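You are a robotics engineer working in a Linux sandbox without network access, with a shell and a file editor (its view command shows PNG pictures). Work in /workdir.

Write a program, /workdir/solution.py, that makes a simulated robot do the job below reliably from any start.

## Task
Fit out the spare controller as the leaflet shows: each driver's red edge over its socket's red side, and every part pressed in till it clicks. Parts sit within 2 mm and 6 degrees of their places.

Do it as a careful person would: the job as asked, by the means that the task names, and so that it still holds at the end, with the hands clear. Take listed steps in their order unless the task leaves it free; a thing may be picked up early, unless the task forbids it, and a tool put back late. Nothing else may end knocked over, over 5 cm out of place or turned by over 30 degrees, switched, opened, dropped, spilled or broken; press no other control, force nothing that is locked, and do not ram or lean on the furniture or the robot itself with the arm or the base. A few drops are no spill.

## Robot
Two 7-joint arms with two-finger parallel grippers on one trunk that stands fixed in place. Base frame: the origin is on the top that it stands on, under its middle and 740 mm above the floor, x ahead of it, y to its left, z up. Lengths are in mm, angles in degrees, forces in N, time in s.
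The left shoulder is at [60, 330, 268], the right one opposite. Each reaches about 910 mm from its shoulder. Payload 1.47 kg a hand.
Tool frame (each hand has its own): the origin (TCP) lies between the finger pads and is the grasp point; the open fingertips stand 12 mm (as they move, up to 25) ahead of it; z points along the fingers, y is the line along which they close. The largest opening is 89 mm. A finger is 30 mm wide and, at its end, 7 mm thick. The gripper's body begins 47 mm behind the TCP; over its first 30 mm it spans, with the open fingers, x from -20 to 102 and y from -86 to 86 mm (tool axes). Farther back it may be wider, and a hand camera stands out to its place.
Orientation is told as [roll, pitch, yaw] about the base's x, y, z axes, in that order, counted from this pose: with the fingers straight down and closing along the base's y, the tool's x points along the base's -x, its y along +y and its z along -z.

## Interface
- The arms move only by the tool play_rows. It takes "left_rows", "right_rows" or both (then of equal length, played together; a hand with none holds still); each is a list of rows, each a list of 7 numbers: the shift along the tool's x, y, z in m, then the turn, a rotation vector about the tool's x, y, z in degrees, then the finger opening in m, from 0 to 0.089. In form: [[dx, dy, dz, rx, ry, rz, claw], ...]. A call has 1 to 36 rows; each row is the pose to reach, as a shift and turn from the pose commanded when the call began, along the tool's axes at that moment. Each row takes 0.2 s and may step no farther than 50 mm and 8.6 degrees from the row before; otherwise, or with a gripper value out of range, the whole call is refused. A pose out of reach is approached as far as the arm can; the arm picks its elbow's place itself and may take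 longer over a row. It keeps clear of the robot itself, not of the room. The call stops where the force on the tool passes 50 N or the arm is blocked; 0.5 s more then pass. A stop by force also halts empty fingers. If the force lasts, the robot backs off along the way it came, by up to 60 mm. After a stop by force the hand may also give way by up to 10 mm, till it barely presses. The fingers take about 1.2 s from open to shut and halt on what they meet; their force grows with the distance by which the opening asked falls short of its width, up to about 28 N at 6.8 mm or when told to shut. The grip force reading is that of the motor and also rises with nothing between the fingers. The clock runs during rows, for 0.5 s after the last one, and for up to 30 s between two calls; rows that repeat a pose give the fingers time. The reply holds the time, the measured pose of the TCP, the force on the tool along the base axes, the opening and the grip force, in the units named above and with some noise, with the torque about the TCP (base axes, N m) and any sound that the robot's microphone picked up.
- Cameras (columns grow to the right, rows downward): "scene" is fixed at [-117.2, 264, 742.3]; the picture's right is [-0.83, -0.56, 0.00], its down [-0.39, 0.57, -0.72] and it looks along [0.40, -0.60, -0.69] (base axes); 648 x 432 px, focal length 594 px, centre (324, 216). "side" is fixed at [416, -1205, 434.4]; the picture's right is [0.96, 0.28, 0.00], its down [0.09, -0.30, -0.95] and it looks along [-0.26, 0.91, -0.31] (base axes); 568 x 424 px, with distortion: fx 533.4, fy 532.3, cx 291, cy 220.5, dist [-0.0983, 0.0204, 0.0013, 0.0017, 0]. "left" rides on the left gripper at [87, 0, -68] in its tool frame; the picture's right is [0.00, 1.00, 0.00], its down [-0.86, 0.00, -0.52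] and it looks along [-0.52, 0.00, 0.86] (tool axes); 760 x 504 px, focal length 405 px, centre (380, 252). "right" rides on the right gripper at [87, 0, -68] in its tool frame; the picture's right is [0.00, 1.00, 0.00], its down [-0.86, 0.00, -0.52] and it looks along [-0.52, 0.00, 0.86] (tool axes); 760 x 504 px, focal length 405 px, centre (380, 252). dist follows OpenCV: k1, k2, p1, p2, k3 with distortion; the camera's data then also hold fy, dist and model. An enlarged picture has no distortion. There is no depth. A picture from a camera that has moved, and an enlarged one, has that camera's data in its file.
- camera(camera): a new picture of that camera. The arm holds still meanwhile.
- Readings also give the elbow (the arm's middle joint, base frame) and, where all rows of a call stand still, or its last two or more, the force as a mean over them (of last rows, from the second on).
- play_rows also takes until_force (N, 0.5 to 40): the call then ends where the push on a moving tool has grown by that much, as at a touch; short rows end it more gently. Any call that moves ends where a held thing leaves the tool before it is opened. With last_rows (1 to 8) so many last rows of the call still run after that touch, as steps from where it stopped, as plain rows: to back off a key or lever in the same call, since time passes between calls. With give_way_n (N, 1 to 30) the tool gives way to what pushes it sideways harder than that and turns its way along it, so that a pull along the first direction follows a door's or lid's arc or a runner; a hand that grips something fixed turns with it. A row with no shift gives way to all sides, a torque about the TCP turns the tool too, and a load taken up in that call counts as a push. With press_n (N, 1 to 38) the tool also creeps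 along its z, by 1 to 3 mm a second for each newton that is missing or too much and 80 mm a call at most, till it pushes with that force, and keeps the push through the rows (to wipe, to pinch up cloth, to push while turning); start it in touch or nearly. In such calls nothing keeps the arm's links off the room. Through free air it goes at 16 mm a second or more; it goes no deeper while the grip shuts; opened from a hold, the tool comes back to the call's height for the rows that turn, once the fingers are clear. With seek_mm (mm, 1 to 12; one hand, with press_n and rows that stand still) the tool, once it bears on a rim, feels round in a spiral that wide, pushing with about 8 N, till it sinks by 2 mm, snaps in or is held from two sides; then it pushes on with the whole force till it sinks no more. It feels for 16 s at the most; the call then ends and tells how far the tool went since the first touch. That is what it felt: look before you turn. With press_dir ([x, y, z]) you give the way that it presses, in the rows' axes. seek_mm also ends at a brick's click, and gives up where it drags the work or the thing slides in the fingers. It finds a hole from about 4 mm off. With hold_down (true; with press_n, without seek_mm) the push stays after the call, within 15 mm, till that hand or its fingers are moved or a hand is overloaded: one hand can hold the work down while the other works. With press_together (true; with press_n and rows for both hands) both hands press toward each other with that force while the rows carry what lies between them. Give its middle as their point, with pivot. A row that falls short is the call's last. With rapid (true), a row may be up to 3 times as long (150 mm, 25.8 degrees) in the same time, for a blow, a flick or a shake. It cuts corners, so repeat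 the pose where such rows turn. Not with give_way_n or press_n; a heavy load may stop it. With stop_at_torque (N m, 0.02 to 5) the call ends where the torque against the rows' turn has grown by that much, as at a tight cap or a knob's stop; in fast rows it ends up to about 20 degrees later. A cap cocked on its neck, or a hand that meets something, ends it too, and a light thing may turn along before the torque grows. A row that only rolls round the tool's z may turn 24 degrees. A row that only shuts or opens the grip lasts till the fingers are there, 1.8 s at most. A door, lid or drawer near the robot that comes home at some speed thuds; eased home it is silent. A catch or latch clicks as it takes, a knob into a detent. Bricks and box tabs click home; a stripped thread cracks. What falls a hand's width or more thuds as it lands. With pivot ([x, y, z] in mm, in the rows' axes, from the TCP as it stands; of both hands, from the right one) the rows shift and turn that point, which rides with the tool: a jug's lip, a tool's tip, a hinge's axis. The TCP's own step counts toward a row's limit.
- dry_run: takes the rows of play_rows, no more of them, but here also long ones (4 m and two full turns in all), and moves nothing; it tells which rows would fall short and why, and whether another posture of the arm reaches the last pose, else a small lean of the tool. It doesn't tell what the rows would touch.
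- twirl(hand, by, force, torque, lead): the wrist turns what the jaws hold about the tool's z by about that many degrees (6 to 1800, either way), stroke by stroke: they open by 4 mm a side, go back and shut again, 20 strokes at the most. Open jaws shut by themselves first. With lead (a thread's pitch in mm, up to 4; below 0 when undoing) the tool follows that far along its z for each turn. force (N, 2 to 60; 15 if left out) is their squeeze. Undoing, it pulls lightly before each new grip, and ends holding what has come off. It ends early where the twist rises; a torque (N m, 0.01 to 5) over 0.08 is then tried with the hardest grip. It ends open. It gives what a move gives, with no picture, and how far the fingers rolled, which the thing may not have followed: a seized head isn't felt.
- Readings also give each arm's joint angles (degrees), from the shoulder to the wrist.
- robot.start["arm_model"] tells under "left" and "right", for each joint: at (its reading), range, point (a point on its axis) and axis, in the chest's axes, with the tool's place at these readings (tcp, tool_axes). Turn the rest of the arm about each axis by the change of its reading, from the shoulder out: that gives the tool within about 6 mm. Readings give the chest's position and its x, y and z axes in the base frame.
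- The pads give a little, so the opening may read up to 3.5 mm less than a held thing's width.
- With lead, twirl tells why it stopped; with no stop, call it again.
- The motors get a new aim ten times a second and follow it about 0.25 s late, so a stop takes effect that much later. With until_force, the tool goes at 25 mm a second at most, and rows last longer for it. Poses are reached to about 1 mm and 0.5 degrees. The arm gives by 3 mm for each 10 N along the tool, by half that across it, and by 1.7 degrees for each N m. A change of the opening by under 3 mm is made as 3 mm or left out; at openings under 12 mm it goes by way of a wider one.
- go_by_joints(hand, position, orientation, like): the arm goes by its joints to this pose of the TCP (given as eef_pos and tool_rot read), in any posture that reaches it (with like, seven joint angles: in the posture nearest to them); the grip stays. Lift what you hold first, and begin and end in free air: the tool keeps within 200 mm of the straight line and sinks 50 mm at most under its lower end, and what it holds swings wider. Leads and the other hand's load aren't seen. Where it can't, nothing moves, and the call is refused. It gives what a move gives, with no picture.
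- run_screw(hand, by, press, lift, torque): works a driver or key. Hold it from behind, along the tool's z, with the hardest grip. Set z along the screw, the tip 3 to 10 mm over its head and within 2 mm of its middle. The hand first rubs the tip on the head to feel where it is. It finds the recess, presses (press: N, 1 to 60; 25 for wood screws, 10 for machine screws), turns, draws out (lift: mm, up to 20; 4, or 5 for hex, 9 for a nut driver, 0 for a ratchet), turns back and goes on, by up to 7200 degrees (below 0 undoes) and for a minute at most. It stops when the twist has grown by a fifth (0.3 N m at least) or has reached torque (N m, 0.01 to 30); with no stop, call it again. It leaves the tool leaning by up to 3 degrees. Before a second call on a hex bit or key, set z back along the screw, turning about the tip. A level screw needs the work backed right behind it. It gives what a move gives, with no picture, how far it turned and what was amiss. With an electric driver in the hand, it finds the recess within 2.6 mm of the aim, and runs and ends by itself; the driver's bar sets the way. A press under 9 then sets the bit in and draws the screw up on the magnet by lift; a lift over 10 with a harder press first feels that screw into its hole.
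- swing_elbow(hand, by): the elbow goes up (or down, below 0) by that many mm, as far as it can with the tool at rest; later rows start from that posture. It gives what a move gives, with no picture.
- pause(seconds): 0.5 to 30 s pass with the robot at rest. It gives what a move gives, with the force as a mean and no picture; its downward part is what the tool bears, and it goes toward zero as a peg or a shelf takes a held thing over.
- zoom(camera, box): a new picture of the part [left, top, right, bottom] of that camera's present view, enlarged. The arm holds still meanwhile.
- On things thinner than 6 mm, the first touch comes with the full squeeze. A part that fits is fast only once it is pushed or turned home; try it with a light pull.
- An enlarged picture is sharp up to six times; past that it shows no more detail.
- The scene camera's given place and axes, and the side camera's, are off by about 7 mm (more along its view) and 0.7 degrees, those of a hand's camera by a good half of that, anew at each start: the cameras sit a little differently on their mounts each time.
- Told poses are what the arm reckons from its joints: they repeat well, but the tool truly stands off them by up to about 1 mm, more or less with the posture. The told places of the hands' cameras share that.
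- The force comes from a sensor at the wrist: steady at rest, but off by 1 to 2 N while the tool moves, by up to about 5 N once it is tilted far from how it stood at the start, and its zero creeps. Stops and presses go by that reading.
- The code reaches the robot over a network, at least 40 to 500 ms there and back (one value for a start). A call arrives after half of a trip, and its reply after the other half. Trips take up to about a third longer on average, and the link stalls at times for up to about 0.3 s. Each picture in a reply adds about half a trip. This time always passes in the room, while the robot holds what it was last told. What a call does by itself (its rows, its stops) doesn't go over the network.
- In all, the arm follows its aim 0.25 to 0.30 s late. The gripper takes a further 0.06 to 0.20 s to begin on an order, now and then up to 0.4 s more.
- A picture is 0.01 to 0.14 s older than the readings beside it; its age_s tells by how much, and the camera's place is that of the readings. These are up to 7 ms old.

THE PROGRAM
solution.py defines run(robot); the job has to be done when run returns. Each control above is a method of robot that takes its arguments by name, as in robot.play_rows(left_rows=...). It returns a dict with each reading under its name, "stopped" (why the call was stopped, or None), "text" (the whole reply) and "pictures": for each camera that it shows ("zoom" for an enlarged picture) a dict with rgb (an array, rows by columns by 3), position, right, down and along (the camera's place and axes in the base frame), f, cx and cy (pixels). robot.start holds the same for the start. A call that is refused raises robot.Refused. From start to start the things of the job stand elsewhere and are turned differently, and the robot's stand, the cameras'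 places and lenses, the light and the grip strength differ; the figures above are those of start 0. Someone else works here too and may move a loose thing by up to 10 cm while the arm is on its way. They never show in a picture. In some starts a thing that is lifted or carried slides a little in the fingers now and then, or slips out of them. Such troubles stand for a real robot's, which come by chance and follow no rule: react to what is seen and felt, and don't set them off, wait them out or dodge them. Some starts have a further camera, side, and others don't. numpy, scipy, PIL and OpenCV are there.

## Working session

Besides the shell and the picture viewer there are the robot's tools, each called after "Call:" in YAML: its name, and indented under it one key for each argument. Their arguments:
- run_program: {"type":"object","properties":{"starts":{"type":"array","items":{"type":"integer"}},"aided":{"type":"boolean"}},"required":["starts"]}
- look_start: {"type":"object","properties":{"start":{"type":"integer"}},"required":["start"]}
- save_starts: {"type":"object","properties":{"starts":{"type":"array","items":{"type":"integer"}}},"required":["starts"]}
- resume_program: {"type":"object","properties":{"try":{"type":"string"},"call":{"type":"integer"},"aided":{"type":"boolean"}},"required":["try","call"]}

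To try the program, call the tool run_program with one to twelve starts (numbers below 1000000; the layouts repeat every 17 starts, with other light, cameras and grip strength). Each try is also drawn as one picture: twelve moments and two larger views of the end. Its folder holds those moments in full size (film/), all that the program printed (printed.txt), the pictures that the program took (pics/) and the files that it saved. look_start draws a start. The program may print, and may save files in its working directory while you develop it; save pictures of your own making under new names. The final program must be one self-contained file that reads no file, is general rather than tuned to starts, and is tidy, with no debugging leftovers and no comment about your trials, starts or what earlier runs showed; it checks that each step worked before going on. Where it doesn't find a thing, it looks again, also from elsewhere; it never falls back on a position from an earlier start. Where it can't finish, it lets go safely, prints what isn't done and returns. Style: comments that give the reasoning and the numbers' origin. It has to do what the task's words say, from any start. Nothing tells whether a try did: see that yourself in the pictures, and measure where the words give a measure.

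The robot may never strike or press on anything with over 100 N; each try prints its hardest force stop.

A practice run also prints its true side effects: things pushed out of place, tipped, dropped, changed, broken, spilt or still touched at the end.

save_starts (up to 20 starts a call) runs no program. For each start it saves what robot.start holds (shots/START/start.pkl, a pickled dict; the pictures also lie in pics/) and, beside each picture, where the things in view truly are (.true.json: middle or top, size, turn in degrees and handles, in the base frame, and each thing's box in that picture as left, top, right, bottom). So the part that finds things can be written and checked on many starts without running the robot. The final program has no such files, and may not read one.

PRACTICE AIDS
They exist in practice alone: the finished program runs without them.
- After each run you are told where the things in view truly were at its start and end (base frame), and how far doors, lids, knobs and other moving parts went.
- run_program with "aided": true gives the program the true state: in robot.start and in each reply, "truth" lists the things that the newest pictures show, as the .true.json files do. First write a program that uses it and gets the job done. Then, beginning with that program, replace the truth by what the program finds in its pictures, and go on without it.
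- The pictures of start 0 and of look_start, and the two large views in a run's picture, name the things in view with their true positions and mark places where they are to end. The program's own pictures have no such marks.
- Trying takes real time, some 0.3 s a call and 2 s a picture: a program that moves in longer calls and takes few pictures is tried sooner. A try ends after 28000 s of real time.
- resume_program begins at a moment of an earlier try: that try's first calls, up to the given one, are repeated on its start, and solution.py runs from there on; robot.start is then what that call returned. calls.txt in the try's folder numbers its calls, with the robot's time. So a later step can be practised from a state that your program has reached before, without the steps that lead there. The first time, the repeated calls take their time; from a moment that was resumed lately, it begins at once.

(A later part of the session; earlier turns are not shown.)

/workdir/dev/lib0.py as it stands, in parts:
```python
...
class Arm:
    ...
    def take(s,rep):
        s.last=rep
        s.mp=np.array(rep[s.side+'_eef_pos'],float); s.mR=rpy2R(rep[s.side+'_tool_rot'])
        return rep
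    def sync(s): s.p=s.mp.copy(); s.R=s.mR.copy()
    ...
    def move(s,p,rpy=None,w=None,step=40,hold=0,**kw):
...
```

Call:
run_program:
  starts: [9,10,11,12,13,14,15,16]

```text
start 9: the program ran to its end; ended at 21 s after 16 calls; force stops 0; side effects: none; picture: runs/006_start9/film.png
truly, at the start (base frame, mm): blue stepper driver middle [254.0, -244.0, 16.0], turned -85.0 degrees; blue stepper driver middle [302.0, -189.0, 16.0], turned -85.0 degrees; blue stepper driver middle [358.0, -235.0, 16.0], turned -85.0 degrees; gold stepper driver middle [306.0, -239.0, 16.0], turned -85.0 degrees; gold stepper driver middle [250.0, -194.0, 16.0], turned -85.0 degrees; red fuse middle [341.0, -579.0, 15.0], turned -64.0 degrees; blue fuse middle [258.0, -619.0, 15.0], turned -64.0 degrees; yellow fuse middle [299.0, -599.0, 15.0], turned -64.0 degrees; bed relay middle [382.0, -559.0, 22.0], turned -64.0 degrees; fan bridge middle [372.0, -414.0, 22.0], turned -79.0 degrees; carriage leaflet middle [549.0, 88.0, 133.0], turned -90.0 degrees; thumb nut middle [266.0, 60.0, 41.0], turned -90.0 degrees; carriage wheel middle [266.0, 60.0, 19.0], turned -90.0 degrees; thumb nut middle [266.0, 116.0, 41.0], turned -90.0 degrees; front plate middle [236.0, 88.0, 38.0], turned -90.0 degrees; carriage wheel middle [230.0, -112.0, 17.0], turned -90.0 degrees
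truly, at the end (base frame, mm): blue stepper driver middle [254.0, -244.0, 16.0], turned -85.0 degrees; blue stepper driver middle [302.0, -189.0, 16.0], turned -85.0 degrees; blue stepper driver middle [358.0, -235.0, 16.0], turned -85.0 degrees; gold stepper driver middle [306.0, -239.0, 16.0], turned -85.0 degrees; gold stepper driver middle [250.0, -194.0, 16.0], turned -85.0 degrees; red fuse middle [341.0, -579.0, 15.0], turned -64.0 degrees; blue fuse middle [258.0, -619.0, 15.0], turned -64.0 degrees; yellow fuse middle [299.0, -599.0, 15.0], turned -64.0 degrees; bed relay middle [382.0, -559.0, 22.0], turned -64.0 degrees; fan bridge middle [372.0, -414.0, 22.0], turned -79.0 degrees; antistatic mat middle [304.0, -214.0, 2.0], turned -85.0 degrees; carriage leaflet middle [549.0, 88.0, 133.0], turned -90.0 degrees; fuse stand middle [320.0, -589.0, 7.0], turned -64.0 degrees; controller leaflet middle [565.0, -356.0, 133.0], turned -84.0 degrees; carriage wheel middle [230.0, -112.0, 17.0], turned -90.0 degrees; wheel stand middle [230.0, -112.0, 9.0], turned -90.0 degrees

start 10: the program ran to its end; ended at 23 s after 16 calls; force stops 0; side effects: none; picture: runs/006_start10/film.png
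truly, at the start (base frame, mm): blue stepper driver middle [148.0, -250.0, 16.0], turned -87.0 degrees; blue stepper driver middle [197.0, -198.0, 16.0], turned -87.0 degrees; blue stepper driver middle [252.0, -245.0, 16.0], turned -87.0 degrees; gold stepper driver middle [200.0, -248.0, 16.0], turned -87.0 degrees; gold stepper driver middle [145.0, -200.0, 16.0], turned -87.0 degrees; red fuse middle [249.0, -606.0, 15.0], turned -64.0 degrees; blue fuse middle [166.0, -646.0, 15.0], turned -64.0 degrees; yellow fuse middle [207.0, -626.0, 15.0], turned -64.0 degrees; bed relay middle [290.0, -586.0, 22.0], turned -64.0 degrees; fan bridge middle [312.0, -438.0, 22.0], turned -108.0 degrees; carriage leaflet middle [549.0, 88.0, 133.0], turned -90.0 degrees; fuse stand middle [228.0, -616.0, 7.0], turned -64.0 degrees; thumb nut middle [266.0, 60.0, 41.0], turned -90.0 degrees; carriage wheel middle [230.0, -112.0, 17.0], turned -90.0 degrees; carriage wheel middle [266.0, 60.0, 19.0], turned -90.0 degrees; wheel stand middle [230.0, -112.0, 9.0], turned -90.0 degrees
truly, at the end (base frame, mm): blue stepper driver middle [148.0, -250.0, 16.0], turned -87.0 degrees; blue stepper driver middle [197.0, -198.0, 16.0], turned -87.0 degrees; blue stepper driver middle [252.0, -245.0, 16.0], turned -87.0 degrees; gold stepper driver middle [200.0, -248.0, 16.0], turned -87.0 degrees; gold stepper driver middle [145.0, -200.0, 16.0], turned -87.0 degrees; red fuse middle [249.0, -606.0, 15.0], turned -64.0 degrees; blue fuse middle [166.0, -646.0, 15.0], turned -64.0 degrees; yellow fuse middle [207.0, -626.0, 15.0], turned -64.0 degrees; bed relay middle [290.0, -586.0, 22.0], turned -64.0 degrees; fan bridge middle [312.0, -438.0, 22.0], turned -108.0 degrees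; antistatic mat middle [198.0, -223.0, 2.0], turned -87.0 degrees; controller leaflet middle [533.0, -469.0, 133.0], turned -85.0 degrees; carriage leaflet middle [549.0, 88.0, 133.0], turned -90.0 degrees; fuse stand middle [228.0, -616.0, 7.0], turned -64.0 degrees; carriage wheel middle [230.0, -112.0, 17.0], turned -90.0 degrees; wheel stand middle [230.0, -112.0, 9.0], turned -90.0 degrees

start 11: the program ran to its end; ended at 24 s after 16 calls; force stops 0; side effects: none; picture: runs/006_start11/film.png
truly, at the start (base frame, mm): blue stepper driver middle [237.0, -239.0, 16.0], turned -103.0 degrees; blue stepper driver middle [299.0, -202.0, 16.0], turned -103.0 degrees; blue stepper driver middle [338.0, -262.0, 16.0], turned -103.0 degrees; gold stepper driver middle [287.0, -250.0, 16.0], turned -103.0 degrees; gold stepper driver middle [248.0, -190.0, 16.0], turned -103.0 degrees; red fuse middle [343.0, -568.0, 15.0], turned -73.0 degrees; blue fuse middle [255.0, -596.0, 15.0], turned -73.0 degrees; yellow fuse middle [299.0, -582.0, 15.0], turned -73.0 degrees; bed relay middle [387.0, -555.0, 22.0], turned -73.0 degrees; fan bridge middle [353.0, -401.0, 22.0], turned -94.0 degrees; carriage leaflet middle [549.0, 88.0, 133.0], turned -90.0 degrees; thumb nut middle [266.0, 60.0, 41.0], turned -90.0 degrees; carriage wheel middle [266.0, 60.0, 19.0], turned -90.0 degrees; thumb nut middle [266.0, 116.0, 41.0], turned -90.0 degrees; front plate middle [236.0, 88.0, 38.0], turned -90.0 degrees; carriage wheel middle [230.0, -112.0, 17.0], turned -90.0 degrees
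truly, at the end (base frame, mm): blue stepper driver middle [237.0, -239.0, 16.0], turned -103.0 degrees; blue stepper driver middle [299.0, -202.0, 16.0], turned -103.0 degrees; blue stepper driver middle [338.0, -262.0, 16.0], turned -103.0 degrees; gold stepper driver middle [287.0, -250.0, 16.0], turned -103.0 degrees; gold stepper driver middle [248.0, -190.0, 16.0], turned -103.0 degrees; red fuse middle [343.0, -568.0, 15.0], turned -73.0 degrees; blue fuse middle [255.0, -596.0, 15.0], turned -73.0 degrees; yellow fuse middle [299.0, -582.0, 15.0], turned -73.0 degrees; bed relay middle [387.0, -555.0, 22.0], turned -73.0 degrees; fan bridge middle [353.0, -401.0, 22.0], turned -94.0 degrees; antistatic mat middle [293.0, -226.0, 2.0], turned -103.0 degrees; fuse stand middle [321.0, -575.0, 7.0], turned -73.0 degrees; controller leaflet middle [557.0, -475.0, 133.0], turned -96.0 degrees; carriage leaflet middle [549.0, 88.0, 133.0], turned -90.0 degrees; carriage wheel middle [230.0, -112.0, 17.0], turned -90.0 degrees; thumb nut middle [266.0, 60.0, 41.0], turned -90.0 degrees

start 12: the program ran to its end; ended at 23 s after 16 calls; force stops 0; side effects: none; picture: runs/006_start12/film.png
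truly, at the start (base frame, mm): blue stepper driver middle [182.0, -256.0, 16.0], turned -77.0 degrees; blue stepper driver middle [222.0, -196.0, 16.0], turned -77.0 degrees; blue stepper driver middle [284.0, -233.0, 16.0], turned -77.0 degrees; gold stepper driver middle [233.0, -244.0, 16.0], turned -77.0 degrees; gold stepper driver middle [171.0, -207.0, 16.0], turned -77.0 degrees; red fuse middle [262.0, -615.0, 15.0], turned -81.0 degrees; blue fuse middle [171.0, -630.0, 15.0], turned -81.0 degrees; yellow fuse middle [216.0, -623.0, 15.0], turned -81.0 degrees; bed relay middle [307.0, -608.0, 22.0], turned -81.0 degrees; fan bridge middle [361.0, -401.0, 22.0], turned -77.0 degrees; carriage leaflet middle [549.0, 88.0, 133.0], turned -90.0 degrees; thumb nut middle [266.0, 60.0, 41.0], turned -90.0 degrees; fuse stand middle [239.0, -619.0, 7.0], turned -81.0 degrees; thumb nut middle [266.0, 116.0, 41.0], turned -90.0 degrees; carriage wheel middle [266.0, 60.0, 19.0], turned -90.0 degrees; front plate middle [236.0, 88.0, 38.0], turned -90.0 degrees
truly, at the end (base frame, mm): blue stepper driver middle [182.0, -256.0, 16.0], turned -77.0 degrees; blue stepper driver middle [222.0, -196.0, 16.0], turned -77.0 degrees; blue stepper driver middle [284.0, -233.0, 16.0], turned -77.0 degrees; gold stepper driver middle [233.0, -244.0, 16.0], turned -77.0 degrees; gold stepper driver middle [171.0, -207.0, 16.0], turned -77.0 degrees; red fuse middle [262.0, -615.0, 15.0], turned -81.0 degrees; blue fuse middle [171.0, -630.0, 15.0], turned -81.0 degrees; yellow fuse middle [216.0, -623.0, 15.0], turned -81.0 degrees; bed relay middle [307.0, -608.0, 22.0], turned -81.0 degrees; fan bridge middle [361.0, -401.0, 22.0], turned -77.0 degrees; antistatic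 mat middle [227.0, -220.0, 2.0], turned -77.0 degrees; controller leaflet middle [572.0, -354.0, 133.0], turned -85.0 degrees; fuse stand middle [239.0, -619.0, 7.0], turned -81.0 degrees; carriage wheel middle [230.0, -112.0, 17.0], turned -90.0 degrees; wheel stand middle [230.0, -112.0, 9.0], turned -90.0 degrees; carriage leaflet middle [549.0, 88.0, 133.0], turned -90.0 degrees

start 13: the program ran to its end; ended at 24 s after 16 calls; force stops 0; side effects: none; picture: runs/006_start13/film.png
truly, at the start (base frame, mm): blue stepper driver middle [266.0, -244.0, 16.0], turned -98.0 degrees; blue stepper driver middle [325.0, -202.0, 16.0], turned -98.0 degrees; blue stepper driver middle [369.0, -259.0, 16.0], turned -98.0 degrees; gold stepper driver middle [318.0, -251.0, 16.0], turned -98.0 degrees; gold stepper driver middle [273.0, -195.0, 16.0], turned -98.0 degrees; red fuse middle [279.0, -589.0, 15.0], turned -109.0 degrees; blue fuse middle [192.0, -559.0, 15.0], turned -109.0 degrees; yellow fuse middle [236.0, -574.0, 15.0], turned -109.0 degrees; bed relay middle [323.0, -604.0, 22.0], turned -109.0 degrees; fan bridge middle [377.0, -396.0, 22.0], turned -77.0 degrees; carriage leaflet middle [549.0, 88.0, 133.0], turned -90.0 degrees; thumb nut middle [266.0, 60.0, 41.0], turned -90.0 degrees; thumb nut middle [266.0, 116.0, 41.0], turned -90.0 degrees; carriage wheel middle [266.0, 60.0, 19.0], turned -90.0 degrees; front plate middle [236.0, 88.0, 38.0], turned -90.0 degrees; thumb nut middle [205.0, 88.0, 41.0], turned -90.0 degrees
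truly, at the end (base frame, mm): blue stepper driver middle [266.0, -244.0, 16.0], turned -98.0 degrees; blue stepper driver middle [325.0, -202.0, 16.0], turned -98.0 degrees; blue stepper driver middle [369.0, -259.0, 16.0], turned -98.0 degrees; gold stepper driver middle [318.0, -251.0, 16.0], turned -98.0 degrees; gold stepper driver middle [273.0, -195.0, 16.0], turned -98.0 degrees; red fuse middle [279.0, -589.0, 15.0], turned -109.0 degrees; blue fuse middle [192.0, -559.0, 15.0], turned -109.0 degrees; yellow fuse middle [236.0, -574.0, 15.0], turned -109.0 degrees; bed relay middle [323.0, -604.0, 22.0], turned -109.0 degrees; fan bridge middle [377.0, -396.0, 22.0], turned -77.0 degrees; antistatic mat middle [321.0, -227.0, 2.0], turned -98.0 degrees; fuse stand middle [258.0, -582.0, 7.0], turned -109.0 degrees; controller leaflet middle [556.0, -403.0, 133.0], turned -85.0 degrees; carriage leaflet middle [549.0, 88.0, 133.0], turned -90.0 degrees; carriage wheel middle [230.0, -112.0, 17.0], turned -90.0 degrees; wheel stand middle [230.0, -112.0, 9.0], turned -90.0 degrees

start 14: the program ran to its end; ended at 25 s after 16 calls; force stops 0; side effects: none; picture: runs/006_start14/film.png
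truly, at the start (base frame, mm): blue stepper driver middle [141.0, -159.0, 16.0], turned -82.0 degrees; blue stepper driver middle [185.0, -103.0, 16.0], turned -82.0 degrees; blue stepper driver middle [244.0, -145.0, 16.0], turned -82.0 degrees; gold stepper driver middle [192.0, -152.0, 16.0], turned -82.0 degrees; gold stepper driver middle [134.0, -110.0, 16.0], turned -82.0 degrees; red fuse middle [283.0, -516.0, 15.0], turned -115.0 degrees; blue fuse middle [199.0, -477.0, 15.0], turned -115.0 degrees; yellow fuse middle [241.0, -497.0, 15.0], turned -115.0 degrees; bed relay middle [325.0, -535.0, 22.0], turned -115.0 degrees; fan bridge middle [352.0, -299.0, 22.0], turned -92.0 degrees; carriage leaflet middle [549.0, 188.0, 133.0], turned -90.0 degrees; carriage wheel middle [230.0, -12.0, 17.0], turned -90.0 degrees; controller leaflet middle [558.0, -315.0, 133.0], turned -74.0 degrees; wheel stand middle [230.0, -12.0, 9.0], turned -90.0 degrees; thumb nut middle [266.0, 160.0, 41.0], turned -90.0 degrees; carriage wheel middle [266.0, 160.0, 19.0], turned -90.0 degrees
truly, at the end (base frame, mm): blue stepper driver middle [141.0, -159.0, 16.0], turned -82.0 degrees; blue stepper driver middle [185.0, -103.0, 16.0], turned -82.0 degrees; blue stepper driver middle [244.0, -145.0, 16.0], turned -82.0 degrees; gold stepper driver middle [192.0, -152.0, 16.0], turned -82.0 degrees; gold stepper driver middle [134.0, -110.0, 16.0], turned -82.0 degrees; red fuse middle [283.0, -516.0, 15.0], turned -115.0 degrees; blue fuse middle [199.0, -477.0, 15.0], turned -115.0 degrees; yellow fuse middle [241.0, -497.0, 15.0], turned -115.0 degrees; bed relay middle [325.0, -535.0, 22.0], turned -115.0 degrees; fan bridge middle [352.0, -299.0, 22.0], turned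 -92.0 degrees; fuse stand middle [262.0, -506.0, 7.0], turned -115.0 degrees; controller leaflet middle [558.0, -315.0, 133.0], turned -74.0 degrees; carriage leaflet middle [549.0, 188.0, 133.0], turned -90.0 degrees; antistatic mat middle [189.0, -127.0, 2.0], turned -82.0 degrees; carriage wheel middle [230.0, -12.0, 17.0], turned -90.0 degrees; wheel stand middle [230.0, -12.0, 9.0], turned -90.0 degrees

start 15: the program ran to its end; ended at 23 s after 16 calls; force stops 0; side effects: none; picture: runs/006_start15/film.png
truly, at the start (base frame, mm): blue stepper driver middle [177.0, -263.0, 16.0], turned -97.0 degrees; blue stepper driver middle [235.0, -219.0, 16.0], turned -97.0 degrees; blue stepper driver middle [280.0, -275.0, 16.0], turned -97.0 degrees; gold stepper driver middle [229.0, -269.0, 16.0], turned -97.0 degrees; gold stepper driver middle [183.0, -213.0, 16.0], turned -97.0 degrees; red fuse middle [203.0, -611.0, 15.0], turned -98.0 degrees; blue fuse middle [112.0, -598.0, 15.0], turned -98.0 degrees; yellow fuse middle [157.0, -605.0, 15.0], turned -98.0 degrees; bed relay middle [248.0, -618.0, 22.0], turned -98.0 degrees; fan bridge middle [347.0, -493.0, 22.0], turned -107.0 degrees; carriage leaflet middle [549.0, 88.0, 133.0], turned -90.0 degrees; thumb nut middle [266.0, 60.0, 41.0], turned -90.0 degrees; carriage wheel middle [266.0, 60.0, 19.0], turned -90.0 degrees; thumb nut middle [266.0, 116.0, 41.0], turned -90.0 degrees; front plate middle [236.0, 88.0, 38.0], turned -90.0 degrees; carriage wheel middle [230.0, -112.0, 17.0], turned -90.0 degrees
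truly, at the end (base frame, mm): blue stepper driver middle [177.0, -263.0, 16.0], turned -97.0 degrees; blue stepper driver middle [235.0, -219.0, 16.0], turned -97.0 degrees; blue stepper driver middle [280.0, -275.0, 16.0], turned -97.0 degrees; gold stepper driver middle [229.0, -269.0, 16.0], turned -97.0 degrees; gold stepper driver middle [183.0, -213.0, 16.0], turned -97.0 degrees; red fuse middle [203.0, -611.0, 15.0], turned -98.0 degrees; blue fuse middle [112.0, -598.0, 15.0], turned -98.0 degrees; yellow fuse middle [157.0, -605.0, 15.0], turned -98.0 degrees; bed relay middle [248.0, -618.0, 22.0], turned -98.0 degrees; fan bridge middle [347.0, -493.0, 22.0], turned -107.0 degrees; antistatic mat middle [232.0, -244.0, 2.0], turned -97.0 degrees; carriage leaflet middle [549.0, 88.0, 133.0], turned -90.0 degrees; controller leaflet middle [531.0, -477.0, 133.0], turned -97.0 degrees; fuse stand middle [180.0, -608.0, 7.0], turned -98.0 degrees; carriage wheel middle [230.0, -112.0, 17.0], turned -90.0 degrees; wheel stand middle [230.0, -112.0, 9.0], turned -90.0 degrees

start 16: the program ran to its end; ended at 24 s after 16 calls; force stops 0; side effects: none; picture: runs/006_start16/film.png
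truly, at the start (base frame, mm): blue stepper driver middle [138.0, -142.0, 16.0], turned -100.0 degrees; blue stepper driver middle [198.0, -102.0, 16.0], turned -100.0 degrees; blue stepper driver middle [241.0, -160.0, 16.0], turned -100.0 degrees; gold stepper driver middle [189.0, -151.0, 16.0], turned -100.0 degrees; gold stepper driver middle [147.0, -93.0, 16.0], turned -100.0 degrees; red fuse middle [313.0, -465.0, 15.0], turned -70.0 degrees; blue fuse middle [226.0, -497.0, 15.0], turned -70.0 degrees; yellow fuse middle [270.0, -481.0, 15.0], turned -70.0 degrees; bed relay middle [356.0, -450.0, 22.0], turned -70.0 degrees; fan bridge middle [358.0, -294.0, 22.0], turned -79.0 degrees; controller leaflet middle [561.0, -298.0, 133.0], turned -85.0 degrees; carriage leaflet middle [549.0, 188.0, 133.0], turned -90.0 degrees; carriage wheel middle [230.0, -12.0, 17.0], turned -90.0 degrees; wheel stand middle [230.0, -12.0, 9.0], turned -90.0 degrees; antistatic mat middle [194.0, -127.0, 2.0], turned -100.0 degrees; fuse stand middle [291.0, -473.0, 7.0], turned -70.0 degrees
truly, at the end (base frame, mm): blue stepper driver middle [138.0, -142.0, 16.0], turned -100.0 degrees; blue stepper driver middle [198.0, -102.0, 16.0], turned -100.0 degrees; blue stepper driver middle [241.0, -160.0, 16.0], turned -100.0 degrees; gold stepper driver middle [189.0, -151.0, 16.0], turned -100.0 degrees; gold stepper driver middle [147.0, -93.0, 16.0], turned -100.0 degrees; red fuse middle [313.0, -465.0, 15.0], turned -70.0 degrees; blue fuse middle [226.0, -497.0, 15.0], turned -70.0 degrees; yellow fuse middle [270.0, -481.0, 15.0], turned -70.0 degrees; bed relay middle [356.0, -450.0, 22.0], turned -70.0 degrees; fan bridge middle [358.0, -294.0, 22.0],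 turned -79.0 degrees; fuse stand middle [291.0, -473.0, 7.0], turned -70.0 degrees; controller leaflet middle [561.0, -298.0, 133.0], turned -85.0 degrees; antistatic mat middle [194.0, -127.0, 2.0], turned -100.0 degrees; carriage leaflet middle [549.0, 188.0, 133.0], turned -90.0 degrees; carriage wheel middle [230.0, -12.0, 17.0], turned -90.0 degrees; wheel stand middle [230.0, -12.0, 9.0], turned -90.0 degrees
```

View /workdir/pics/m1.png

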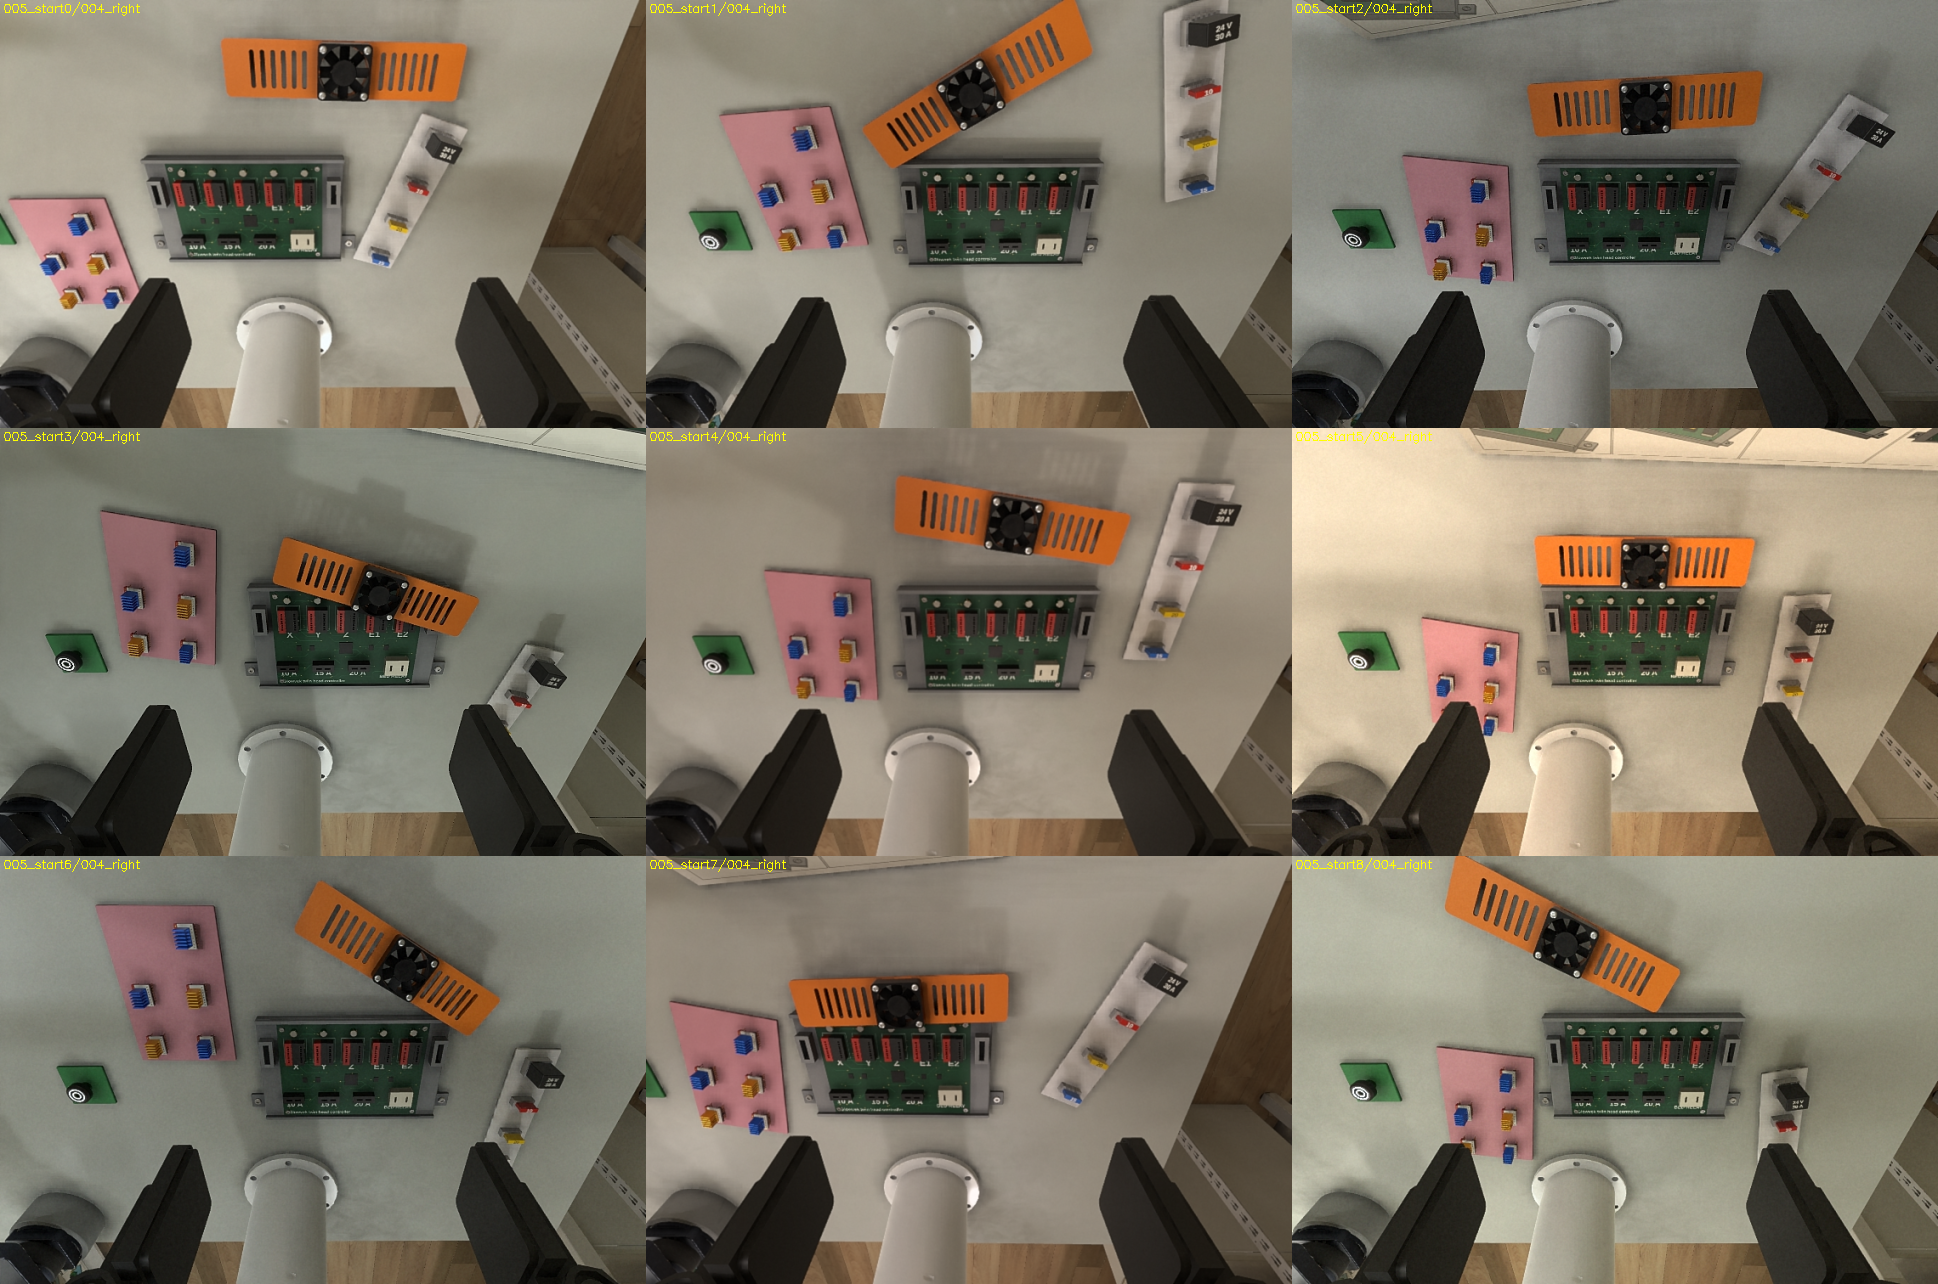

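```bash
cd /workdir
cat > dev/kin.py <<'E'
import pickle, numpy as np
from scipy.spatial.transform import Rotation as Rot
from scipy.optimize import least_squares
S=pickle.load(open('/workdir/shots/0/start.pkl','rb'))
R0=np.diag([-1.,1.,-1.])
def rpy2R(rpy): return Rot.from_euler('xyz',rpy,degrees=True).as_matrix()@R0
def fk(q,side='right',full=False):
    m=S['arm_model'][side]; R=np.eye(3); t=np.zeros(3); pts=[];axs=[]
    for a,p,q0,qq in zip(m['axis'],m['point'],m['at'],q):
        a=np.array(a)/np.linalg.norm(a); p=np.array(p)
        pts.append(R@p+t+[0,0,268]); axs.append(R@a)
        r=Rot.from_rotvec(a*np.radians(qq-q0)).as_matrix()
        t=R@(p-r@p)+t; R=R@r
    P=R@np.array(m['tcp'])+t+[0,0,268]; T=R@np.array(m['tool_axes']).T
    return (P,T,np.array(pts),np.array(axs)) if full else (P,T)
def ik(p,R,q0,fix=None,side='right'):
    rg=np.array(S['arm_model'][side]['range'])
    def f(q):
        P,T=fk(q,side); e=[*(P-p),*(Rot.from_matrix(T@R.T).as_rotvec()*200)]
        if fix: e.append(q[fix[0]]-fix[1])
        return e
    r=least_squares(f,q0,max_nfev=60)
    return r.x,np.abs(r.fun).max()
if __name__=='__main__':
    np.set_printoptions(precision=0,suppress=True,linewidth=150)
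    for r in [220,170,140,111]:
        print('r',r)
        q=np.array([0,-40,0,180,0,40,0.])
        for j5 in range(0,181,15):
            best=None
            for q0 in [q,np.array([0,-30,20,170,j5,-40,170.]),np.array([-40,-80,40,175,j5,60,40.]),np.array([40,-80,-40,175,j5,-60,140.]),np.array([40,-60,-60,175,j5,-60,-140.])]:
                x,e=ik(np.array([60+r,-330,25]),rpy2R([0,0,180]),q0,(4,j5))
                x=(x+180)%360-180; x[3]%=360
                if e<0.1 and x[3]<200:
                    P,T,pts,ax=fk(x,full=True)
                    key=tuple(np.round(x/3))
                    if best is None: best=set()
                    if key in best or x[1]>0: continue
                    best.add(key)
                    print('  ',j5,x,'elbow',pts[3],'wrist',pts[4])
E
python3 dev/kin.py
```

```text
r 220
   0 [  0. -21.  -0. 179.   0.  22.   0.] elbow [   4. -330.  560.] wrist [ 204. -330.  272.]
   15 [-10. -21.  16. 179.  15.  23.  -9.] elbow [   4. -305.  559.] wrist [ 205. -318.  272.]
   30 [-21. -23.  33. 178.  30.  25. -19.] elbow [   3. -277.  555.] wrist [ 208. -306.  272.]
   30 [ 128. -166.  -62.  152.   30. -155. -143.] elbow [ 154. -376.  -11.] wrist [ 341. -285.  272.]
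   45 [-34. -26.  50. 176.  45.  29. -28.] elbow [  -0. -241.  546.] wrist [ 213. -294.  272.]
   45 [ 116. -160.  -77.  154.   45. -151. -126.] elbow [ 156. -408.   -3.] wrist [ 325. -269.  272.]
   60 [-47. -35.  67. 175.  60.  38. -38.] elbow [  -9. -187.  520.] wrist [ 221. -283.  272.]
   60 [ 111. -149.  -86.  157.   60. -144. -110.] elbow [ 163. -455.   19.] wrist [ 306. -259.  272.]
   75 [-56. -55.  80. 173.  75.  57. -47.] elbow [ -27. -106.  444.] wrist [ 229. -274.  272.]
   75 [ 108. -129.  -89.  160.   75. -127.  -97.] elbow [ 180. -529.   83.] wrist [ 289. -255.  272.]
   90 [-60. -94.  89. 171.  90.  94. -52.] elbow [-39. -50. 251.] wrist [ 233. -270.  272.]
   90 [107. -93. -89. 162.  90. -93. -91.] elbow [ 196. -594.  256.] wrist [ 282. -254.  272.]
   105 [ -57. -131.   99.  173.  105.  129.  -47.] elbow [ -14. -120.   70.] wrist [ 229. -274.  272.]
   105 [107. -55. -88. 160. 105. -57. -97.] elbow [ 179. -543.  439.] wrist [ 289. -255.  272.]
   120 [ 108.  -33.  -91.  157.  120.  -39. -110.] elbow [ 159. -467.  513.] wrist [ 306. -259.  272.]
   120 [ -48. -149.  112.  175.  120.  147.  -38.] elbow [   7. -199.    6.] wrist [ 221. -283.  272.]
   135 [ 112.  -21.  -98.  154.  135.  -31. -126.] elbow [ 150. -416.  538.] wrist [ 325. -269.  272.]
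   135 [ -35. -157.  129.  176.  135.  155.  -28.] elbow [  16. -249.  -15.] wrist [ 213. -294.  272.]
   150 [ -22. -161.  147.  178.  150.  159.  -19.] elbow [  19. -282.  -23.] wrist [ 208. -306.  272.]
   150 [ 120.  -14. -111.  152.  150.  -27. -143.] elbow [ 147. -381.  548.] wrist [ 341. -285.  272.]
   165 [ 140.   -9. -135.  150.  165.  -25. -162.] elbow [ 146. -354.  552.] wrist [ 352. -306.  272.]
r 170
   0 [  0. -40.  -0. 189.   0.  31.  -0.] elbow [ -88. -330.  527.] wrist [ 154. -330.  272.]
   15 [ -4. -40.  12. 189.  15.  31.  -7.] elbow [ -88. -309.  526.] wrist [ 155. -320.  272.]
   30 [ -9. -40.  25. 188.  30.  33. -15.] elbow [ -88. -285.  522.] wrist [ 157. -310.  272.]
   30 [  97. -169.  -95.  162.   30. -158. -140.] elbow [ 118. -374.  -21.] wrist [ 288. -281.  272.]
   45 [-16. -42.  39. 187.  45.  37. -23.] elbow [ -91. -253.  513.] wrist [ 160. -300.  272.]
   45 [  96. -162. -100.  165.   45. -154. -121.] elbow [ 121. -406.  -13.] wrist [ 269. -265.  272.]
   60 [-25. -48.  56. 185.  60.  45. -32.] elbow [ -99. -206.  487.] wrist [ 165. -290.  272.]
   60 [  98. -151. -101.  168.   60. -147. -104.] elbow [ 130. -454.    7.] wrist [ 248. -256.  272.]
   75 [-36. -63.  73. 183.  75.  62. -40.] elbow [-116. -140.  414.] wrist [ 172. -282.  272.]
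   75 [ 102. -131.  -97.  171.   75. -129.  -90.] elbow [ 154. -531.   70.] wrist [ 230. -254.  272.]
   90 [-41. -95.  90. 182.  90.  95. -44.] elbow [-126.  -99.  245.] wrist [ 175. -278.  272.]
   90 [103. -94. -90. 172.  90. -94. -84.] elbow [ 179. -602.  250.] wrist [ 223. -254.  272.]
   105 [ -36. -125.  107.  183.  105.  126.  -40.] elbow [ -99. -154.   88.] wrist [ 172. -282.  272.]
   105 [101. -54. -81. 171. 105. -56. -90.] elbow [ 154. -550.  445.] wrist [ 230. -254.  272.]
   120 [ -25. -139.  125.  185.  120.  141.  -32.] elbow [ -77. -219.   28.] wrist [ 165. -290.  272.]
   120 [  96.  -32.  -76.  168.  120.  -37. -104.] elbow [ 126. -471.  522.] wrist [ 248. -256.  272.]
   135 [ -15. -143.  142.  187.  135.  149.  -23.] elbow [ -69. -262.    8.] wrist [ 160. -300.  272.]
   135 [  92.  -20.  -75.  165.  135.  -28. -121.] elbow [ 114. -417.  548.] wrist [ 269. -265.  272.]
   150 [  -8. -145.  156.  188.  150.  152.  -15.] elbow [ -66. -291.    1.] wrist [ 157. -310.  272.]
   150 [  88.  -12.  -76.  162.  150.  -24. -140.] elbow [ 109. -381.  557.] wrist [ 288. -281.  272.]
   165 [  -3. -145.  168.  189.  165.  153.   -7.] elbow [ -66. -312.   -1.] wrist [ 155. -320.  272.]
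   165 [  82.   -6.  -76.  160.  165.  -22. -160.] elbow [ 108. -354.  561.] wrist [ 301. -304.  272.]
   180 [   1.   -1.   -1.  159. -180.  -22.  180.] elbow [ 108. -330.  562.] wrist [ 306. -330.  272.]
r 140
   0 [  0. -67.  -0. 197.   0.  50.  -0.] elbow [-188. -330.  432.] wrist [ 124. -330.  272.]
   0 [  -0. -176.  180.  165.    0. -161.  180.] elbow [  93. -330.  -28.] wrist [ 276. -330.  272.]
   15 [ -0. -66.  13. 196.  15.  50.  -5.] elbow [-188. -318.  433.] wrist [ 124. -324.  272.]
   30 [ -1. -66.  25. 196.  30.  52. -10.] elbow [-187. -302.  432.] wrist [ 125. -317.  272.]
   30 [  74. -168. -120.  168.   30. -159. -137.] elbow [  94. -376.  -24.] wrist [ 256. -278.  272.]
   45 [ -4. -66.  39. 195.  45.  54. -15.] elbow [-187. -280.  426.] wrist [ 127. -310.  272.]
   45 [  83. -161. -116.  171.   45. -155. -117.] elbow [  98. -410.  -16.] wrist [ 235. -262.  272.]
   60 [ -9. -68.  54. 194.  60.  61. -22.] elbow [-190. -247.  406.] wrist [ 130. -302.  272.]
   60 [  91. -150. -111.  174.   60. -147.  -99.] elbow [ 111. -461.    6.] wrist [ 212. -255.  272.]
   75 [-16. -77.  72. 192.  75.  73. -28.] elbow [-198. -206.  351.] wrist [ 133. -295.  272.]
   75 [  98. -130. -103.  177.   75. -129.  -85.] elbow [ 142. -539.   72.] wrist [ 194. -254.  272.]
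   90 [-19. -95.  91. 191.  90.  95. -31.] elbow [-199. -185.  243.] wrist [ 135. -291.  272.]
   90 [102. -94. -90. 178.  90. -94. -80.] elbow [ 171. -605.  246.] wrist [ 187. -255.  272.]
   105 [ -15. -112.  110.  192.  105.  116.  -28.] elbow [-183. -213.  141.] wrist [ 133. -295.  272.]
   105 [ 98. -57. -77. 177. 105. -58. -85.] elbow [ 144. -560.  437.] wrist [ 194. -254.  272.]
   120 [  -8. -120.  128.  194.  120.  127.  -22.] elbow [-170. -255.   94.] wrist [ 130. -302.  272.]
   120 [ 90. -35. -67. 174. 120. -37. -99.] elbow [ 108. -481.  520.] wrist [ 212. -255.  272.]
   135 [  -3. -122.  143.  195.  135.  133.  -16.] elbow [-165. -285.   79.] wrist [ 127. -310.  272.]
   135 [  81.  -22.  -61.  171.  135.  -28. -117.] elbow [  91. -424.  549.] wrist [ 235. -262.  272.]
   150 [  69.  -14.  -55.  168.  150.  -23. -137.] elbow [  85. -384.  560.] wrist [ 256. -278.  272.]
   165 [   0. -121.  168.  196.  165.  136.   -5.] elbow [-166. -319.   75.] wrist [ 124. -324.  272.]
   165 [  48.   -8.  -40.  166.  165.  -21. -158.] elbow [  83. -355.  564.] wrist [ 271. -302.  272.]
   180 [   0.   -6.   -0.  165. -180.  -21.  180.] elbow [  83. -330.  565.] wrist [ 276. -330.  272.]
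r 111
   0 [  -0. -171.  180.  171.    0. -162.  180.] elbow [  67. -330.  -30.] wrist [ 247. -330.  272.]
   45 [  75. -157. -130.  177.   45. -155. -111.] elbow [  77. -421.  -15.] wrist [ 199. -259.  272.]
   60 [  87. -145. -120.  180.   60. -145.  -92.] elbow [  98. -478.   13.] wrist [ 174. -254.  272.]
   75 [  97. -125. -107.  183.   75. -126.  -79.] elbow [ 137. -553.   87.] wrist [ 157. -255.  272.]
   90 [101. -95. -90. 184.  90. -95. -74.] elbow [ 168. -606.  243.] wrist [ 151. -257.  272.]
   105 [ 97. -63. -73. 183. 105. -62. -79.] elbow [ 142. -576.  415.] wrist [ 157. -255.  272.]
   120 [ 87. -40. -60. 180. 120. -40. -92.] elbow [  97. -502.  508.] wrist [ 174. -254.  272.]
   135 [  74.  -27.  -50.  177.  135.  -29. -111.] elbow [  70. -439.  545.] wrist [ 199. -259.  272.]
   150 [  57.  -18.  -40.  174.  150.  -24. -133.] elbow [  59. -393.  559.] wrist [ 223. -275.  272.]
   165 [  34.  -13.  -24.  171.  165.  -21. -156.] elbow [  56. -359.  564.] wrist [ 241. -300.  272.]
   180 [   0.  -11.   -0.  171. -180.  -20.  180.] elbow [  55. -330.  566.] wrist [ 247. -330.  272.]
```

```bash
cd /workdir
cat dev/lib0.py > solution.py; cat >> solution.py <<'E'
def run(robot):
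    a=Arm(robot)
    log=open('log.txt','w')
    def J(r): print(r['time_s'],r['right_eef_pos'],r['right_tool_rot'],r['right_joint angles'],r['right_elbow'],file=log,flush=True)
    def dry(p,yaw=180):
        rows=a.rows(p,rpy2R([0,0,yaw]),0.03,step=10)
        r=robot.dry_run(right_rows=[[float(v) for v in q] for q in rows])
        print('   dry',p,yaw,r['text'][:250].replace('\n',' | '),file=log,flush=True)
    def go(p,yaw,like):
        try:
            r=a.take(robot.go_by_joints(hand='right',position=p,orientation=[0,0,yaw],like=like)); a.sync(); J(r); print(r['text'][-600:] if 'x' not in seen else '',file=log); seen.add('x')
        except robot.Refused as e: print('refused',e,file=log)
    seen=set()
    J(a.move([300,-560,280],[0,0,90]))
    J(a.move([300,-330,180],[0,0,180],w=30))
    go([280,-330,180],180,[95,-30,-80,150,125,-45,-110])
    for p in [[280,-330,90],[229,-330,90],[229,-250,90],[200,-330,90],[190,-259,90],[146,-202,90],[139,-252,90],[190,-200,90],[136,-81,90],[280,-160,90],[388,-260,90],[280,-450,90],[229,-450,90],[400,-555,90],[200,-600,90],[81,-584,90],[229,-450,90],[229,-350,90]]:
        J(a.move(p,[0,0,180])); dry([p[0],p[1],36])
    J(a.move([280,-330,180]))
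    go([280,-330,180],180,[-95,-30,80,150,-125,-45,110])
    for p in [[280,-330,90],[229,-330,90],[229,-450,90],[81,-584,90],[400,-555,90],[229,-250,90],[190,-259,90],[139,-252,90],[190,-200,90],[136,-81,90],[280,-330,90]]:
        J(a.move(p,[0,0,180])); dry([p[0],p[1],36])
E
```

```text
(no output)
```

Call:
run_program:
  starts: [8]

```text
start 8: the program ran to its end; ended at 93 s after 63 calls; force stops 0; side effects: none; picture: runs/007_start8/film.png
truly, at the start (base frame, mm): blue stepper driver middle [139.0, -252.0, 16.0], turned -98.0 degrees; blue stepper driver middle [197.0, -209.0, 16.0], turned -98.0 degrees; blue stepper driver middle [242.0, -266.0, 16.0], turned -98.0 degrees; gold stepper driver middle [190.0, -259.0, 16.0], turned -98.0 degrees; gold stepper driver middle [146.0, -202.0, 16.0], turned -98.0 degrees; red fuse middle [182.0, -569.0, 15.0], turned -80.0 degrees; blue fuse middle [92.0, -585.0, 15.0], turned -80.0 degrees; yellow fuse middle [137.0, -577.0, 15.0], turned -80.0 degrees; bed relay middle [228.0, -561.0, 22.0], turned -80.0 degrees; fan bridge middle [383.0, -342.0, 22.0], turned -117.0 degrees; carriage leaflet middle [549.0, 88.0, 133.0], turned -90.0 degrees; thumb nut middle [266.0, 60.0, 41.0], turned -90.0 degrees; fuse stand middle [160.0, -573.0, 7.0], turned -80.0 degrees; thumb nut middle [266.0, 116.0, 41.0], turned -90.0 degrees; front plate middle [236.0, 88.0, 38.0], turned -90.0 degrees; carriage wheel middle [230.0, -112.0, 17.0], turned -90.0 degrees
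truly, at the end (base frame, mm): blue stepper driver middle [139.0, -252.0, 16.0], turned -98.0 degrees; blue stepper driver middle [197.0, -209.0, 16.0], turned -98.0 degrees; blue stepper driver middle [242.0, -266.0, 16.0], turned -98.0 degrees; gold stepper driver middle [190.0, -259.0, 16.0], turned -98.0 degrees; gold stepper driver middle [146.0, -202.0, 16.0], turned -98.0 degrees; red fuse middle [182.0, -569.0, 15.0], turned -80.0 degrees; blue fuse middle [92.0, -585.0, 15.0], turned -80.0 degrees; yellow fuse middle [137.0, -577.0, 15.0], turned -80.0 degrees; bed relay middle [228.0, -561.0, 22.0], turned -80.0 degrees; fan bridge middle [383.0, -342.0, 22.0], turned -117.0 degrees; antistatic mat middle [194.0, -234.0, 2.0], turned -98.0 degrees; carriage wheel middle [230.0, -112.0, 17.0], turned -90.0 degrees; wheel stand middle [230.0, -112.0, 9.0], turned -90.0 degrees; fuse stand middle [160.0, -573.0, 7.0], turned -80.0 degrees; controller leaflet middle [582.0, -381.0, 133.0], turned -90.0 degrees; carriage leaflet middle [549.0, 88.0, 133.0], turned -90.0 degrees
STOP None [ 140.4 -245.1   89.7] [ 139. -252.   90.]
STOP None [ 111.  -587.    90.5] [  81. -584.   90.]
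STOP None [  85.8 -576.8   90.7] [  81. -584.   90.]
STOP None [ 187.9 -258.6   90.3] [ 139. -252.   90.]
STOP None [137.7 -84.6  88.9] [136. -81.  90.]
```

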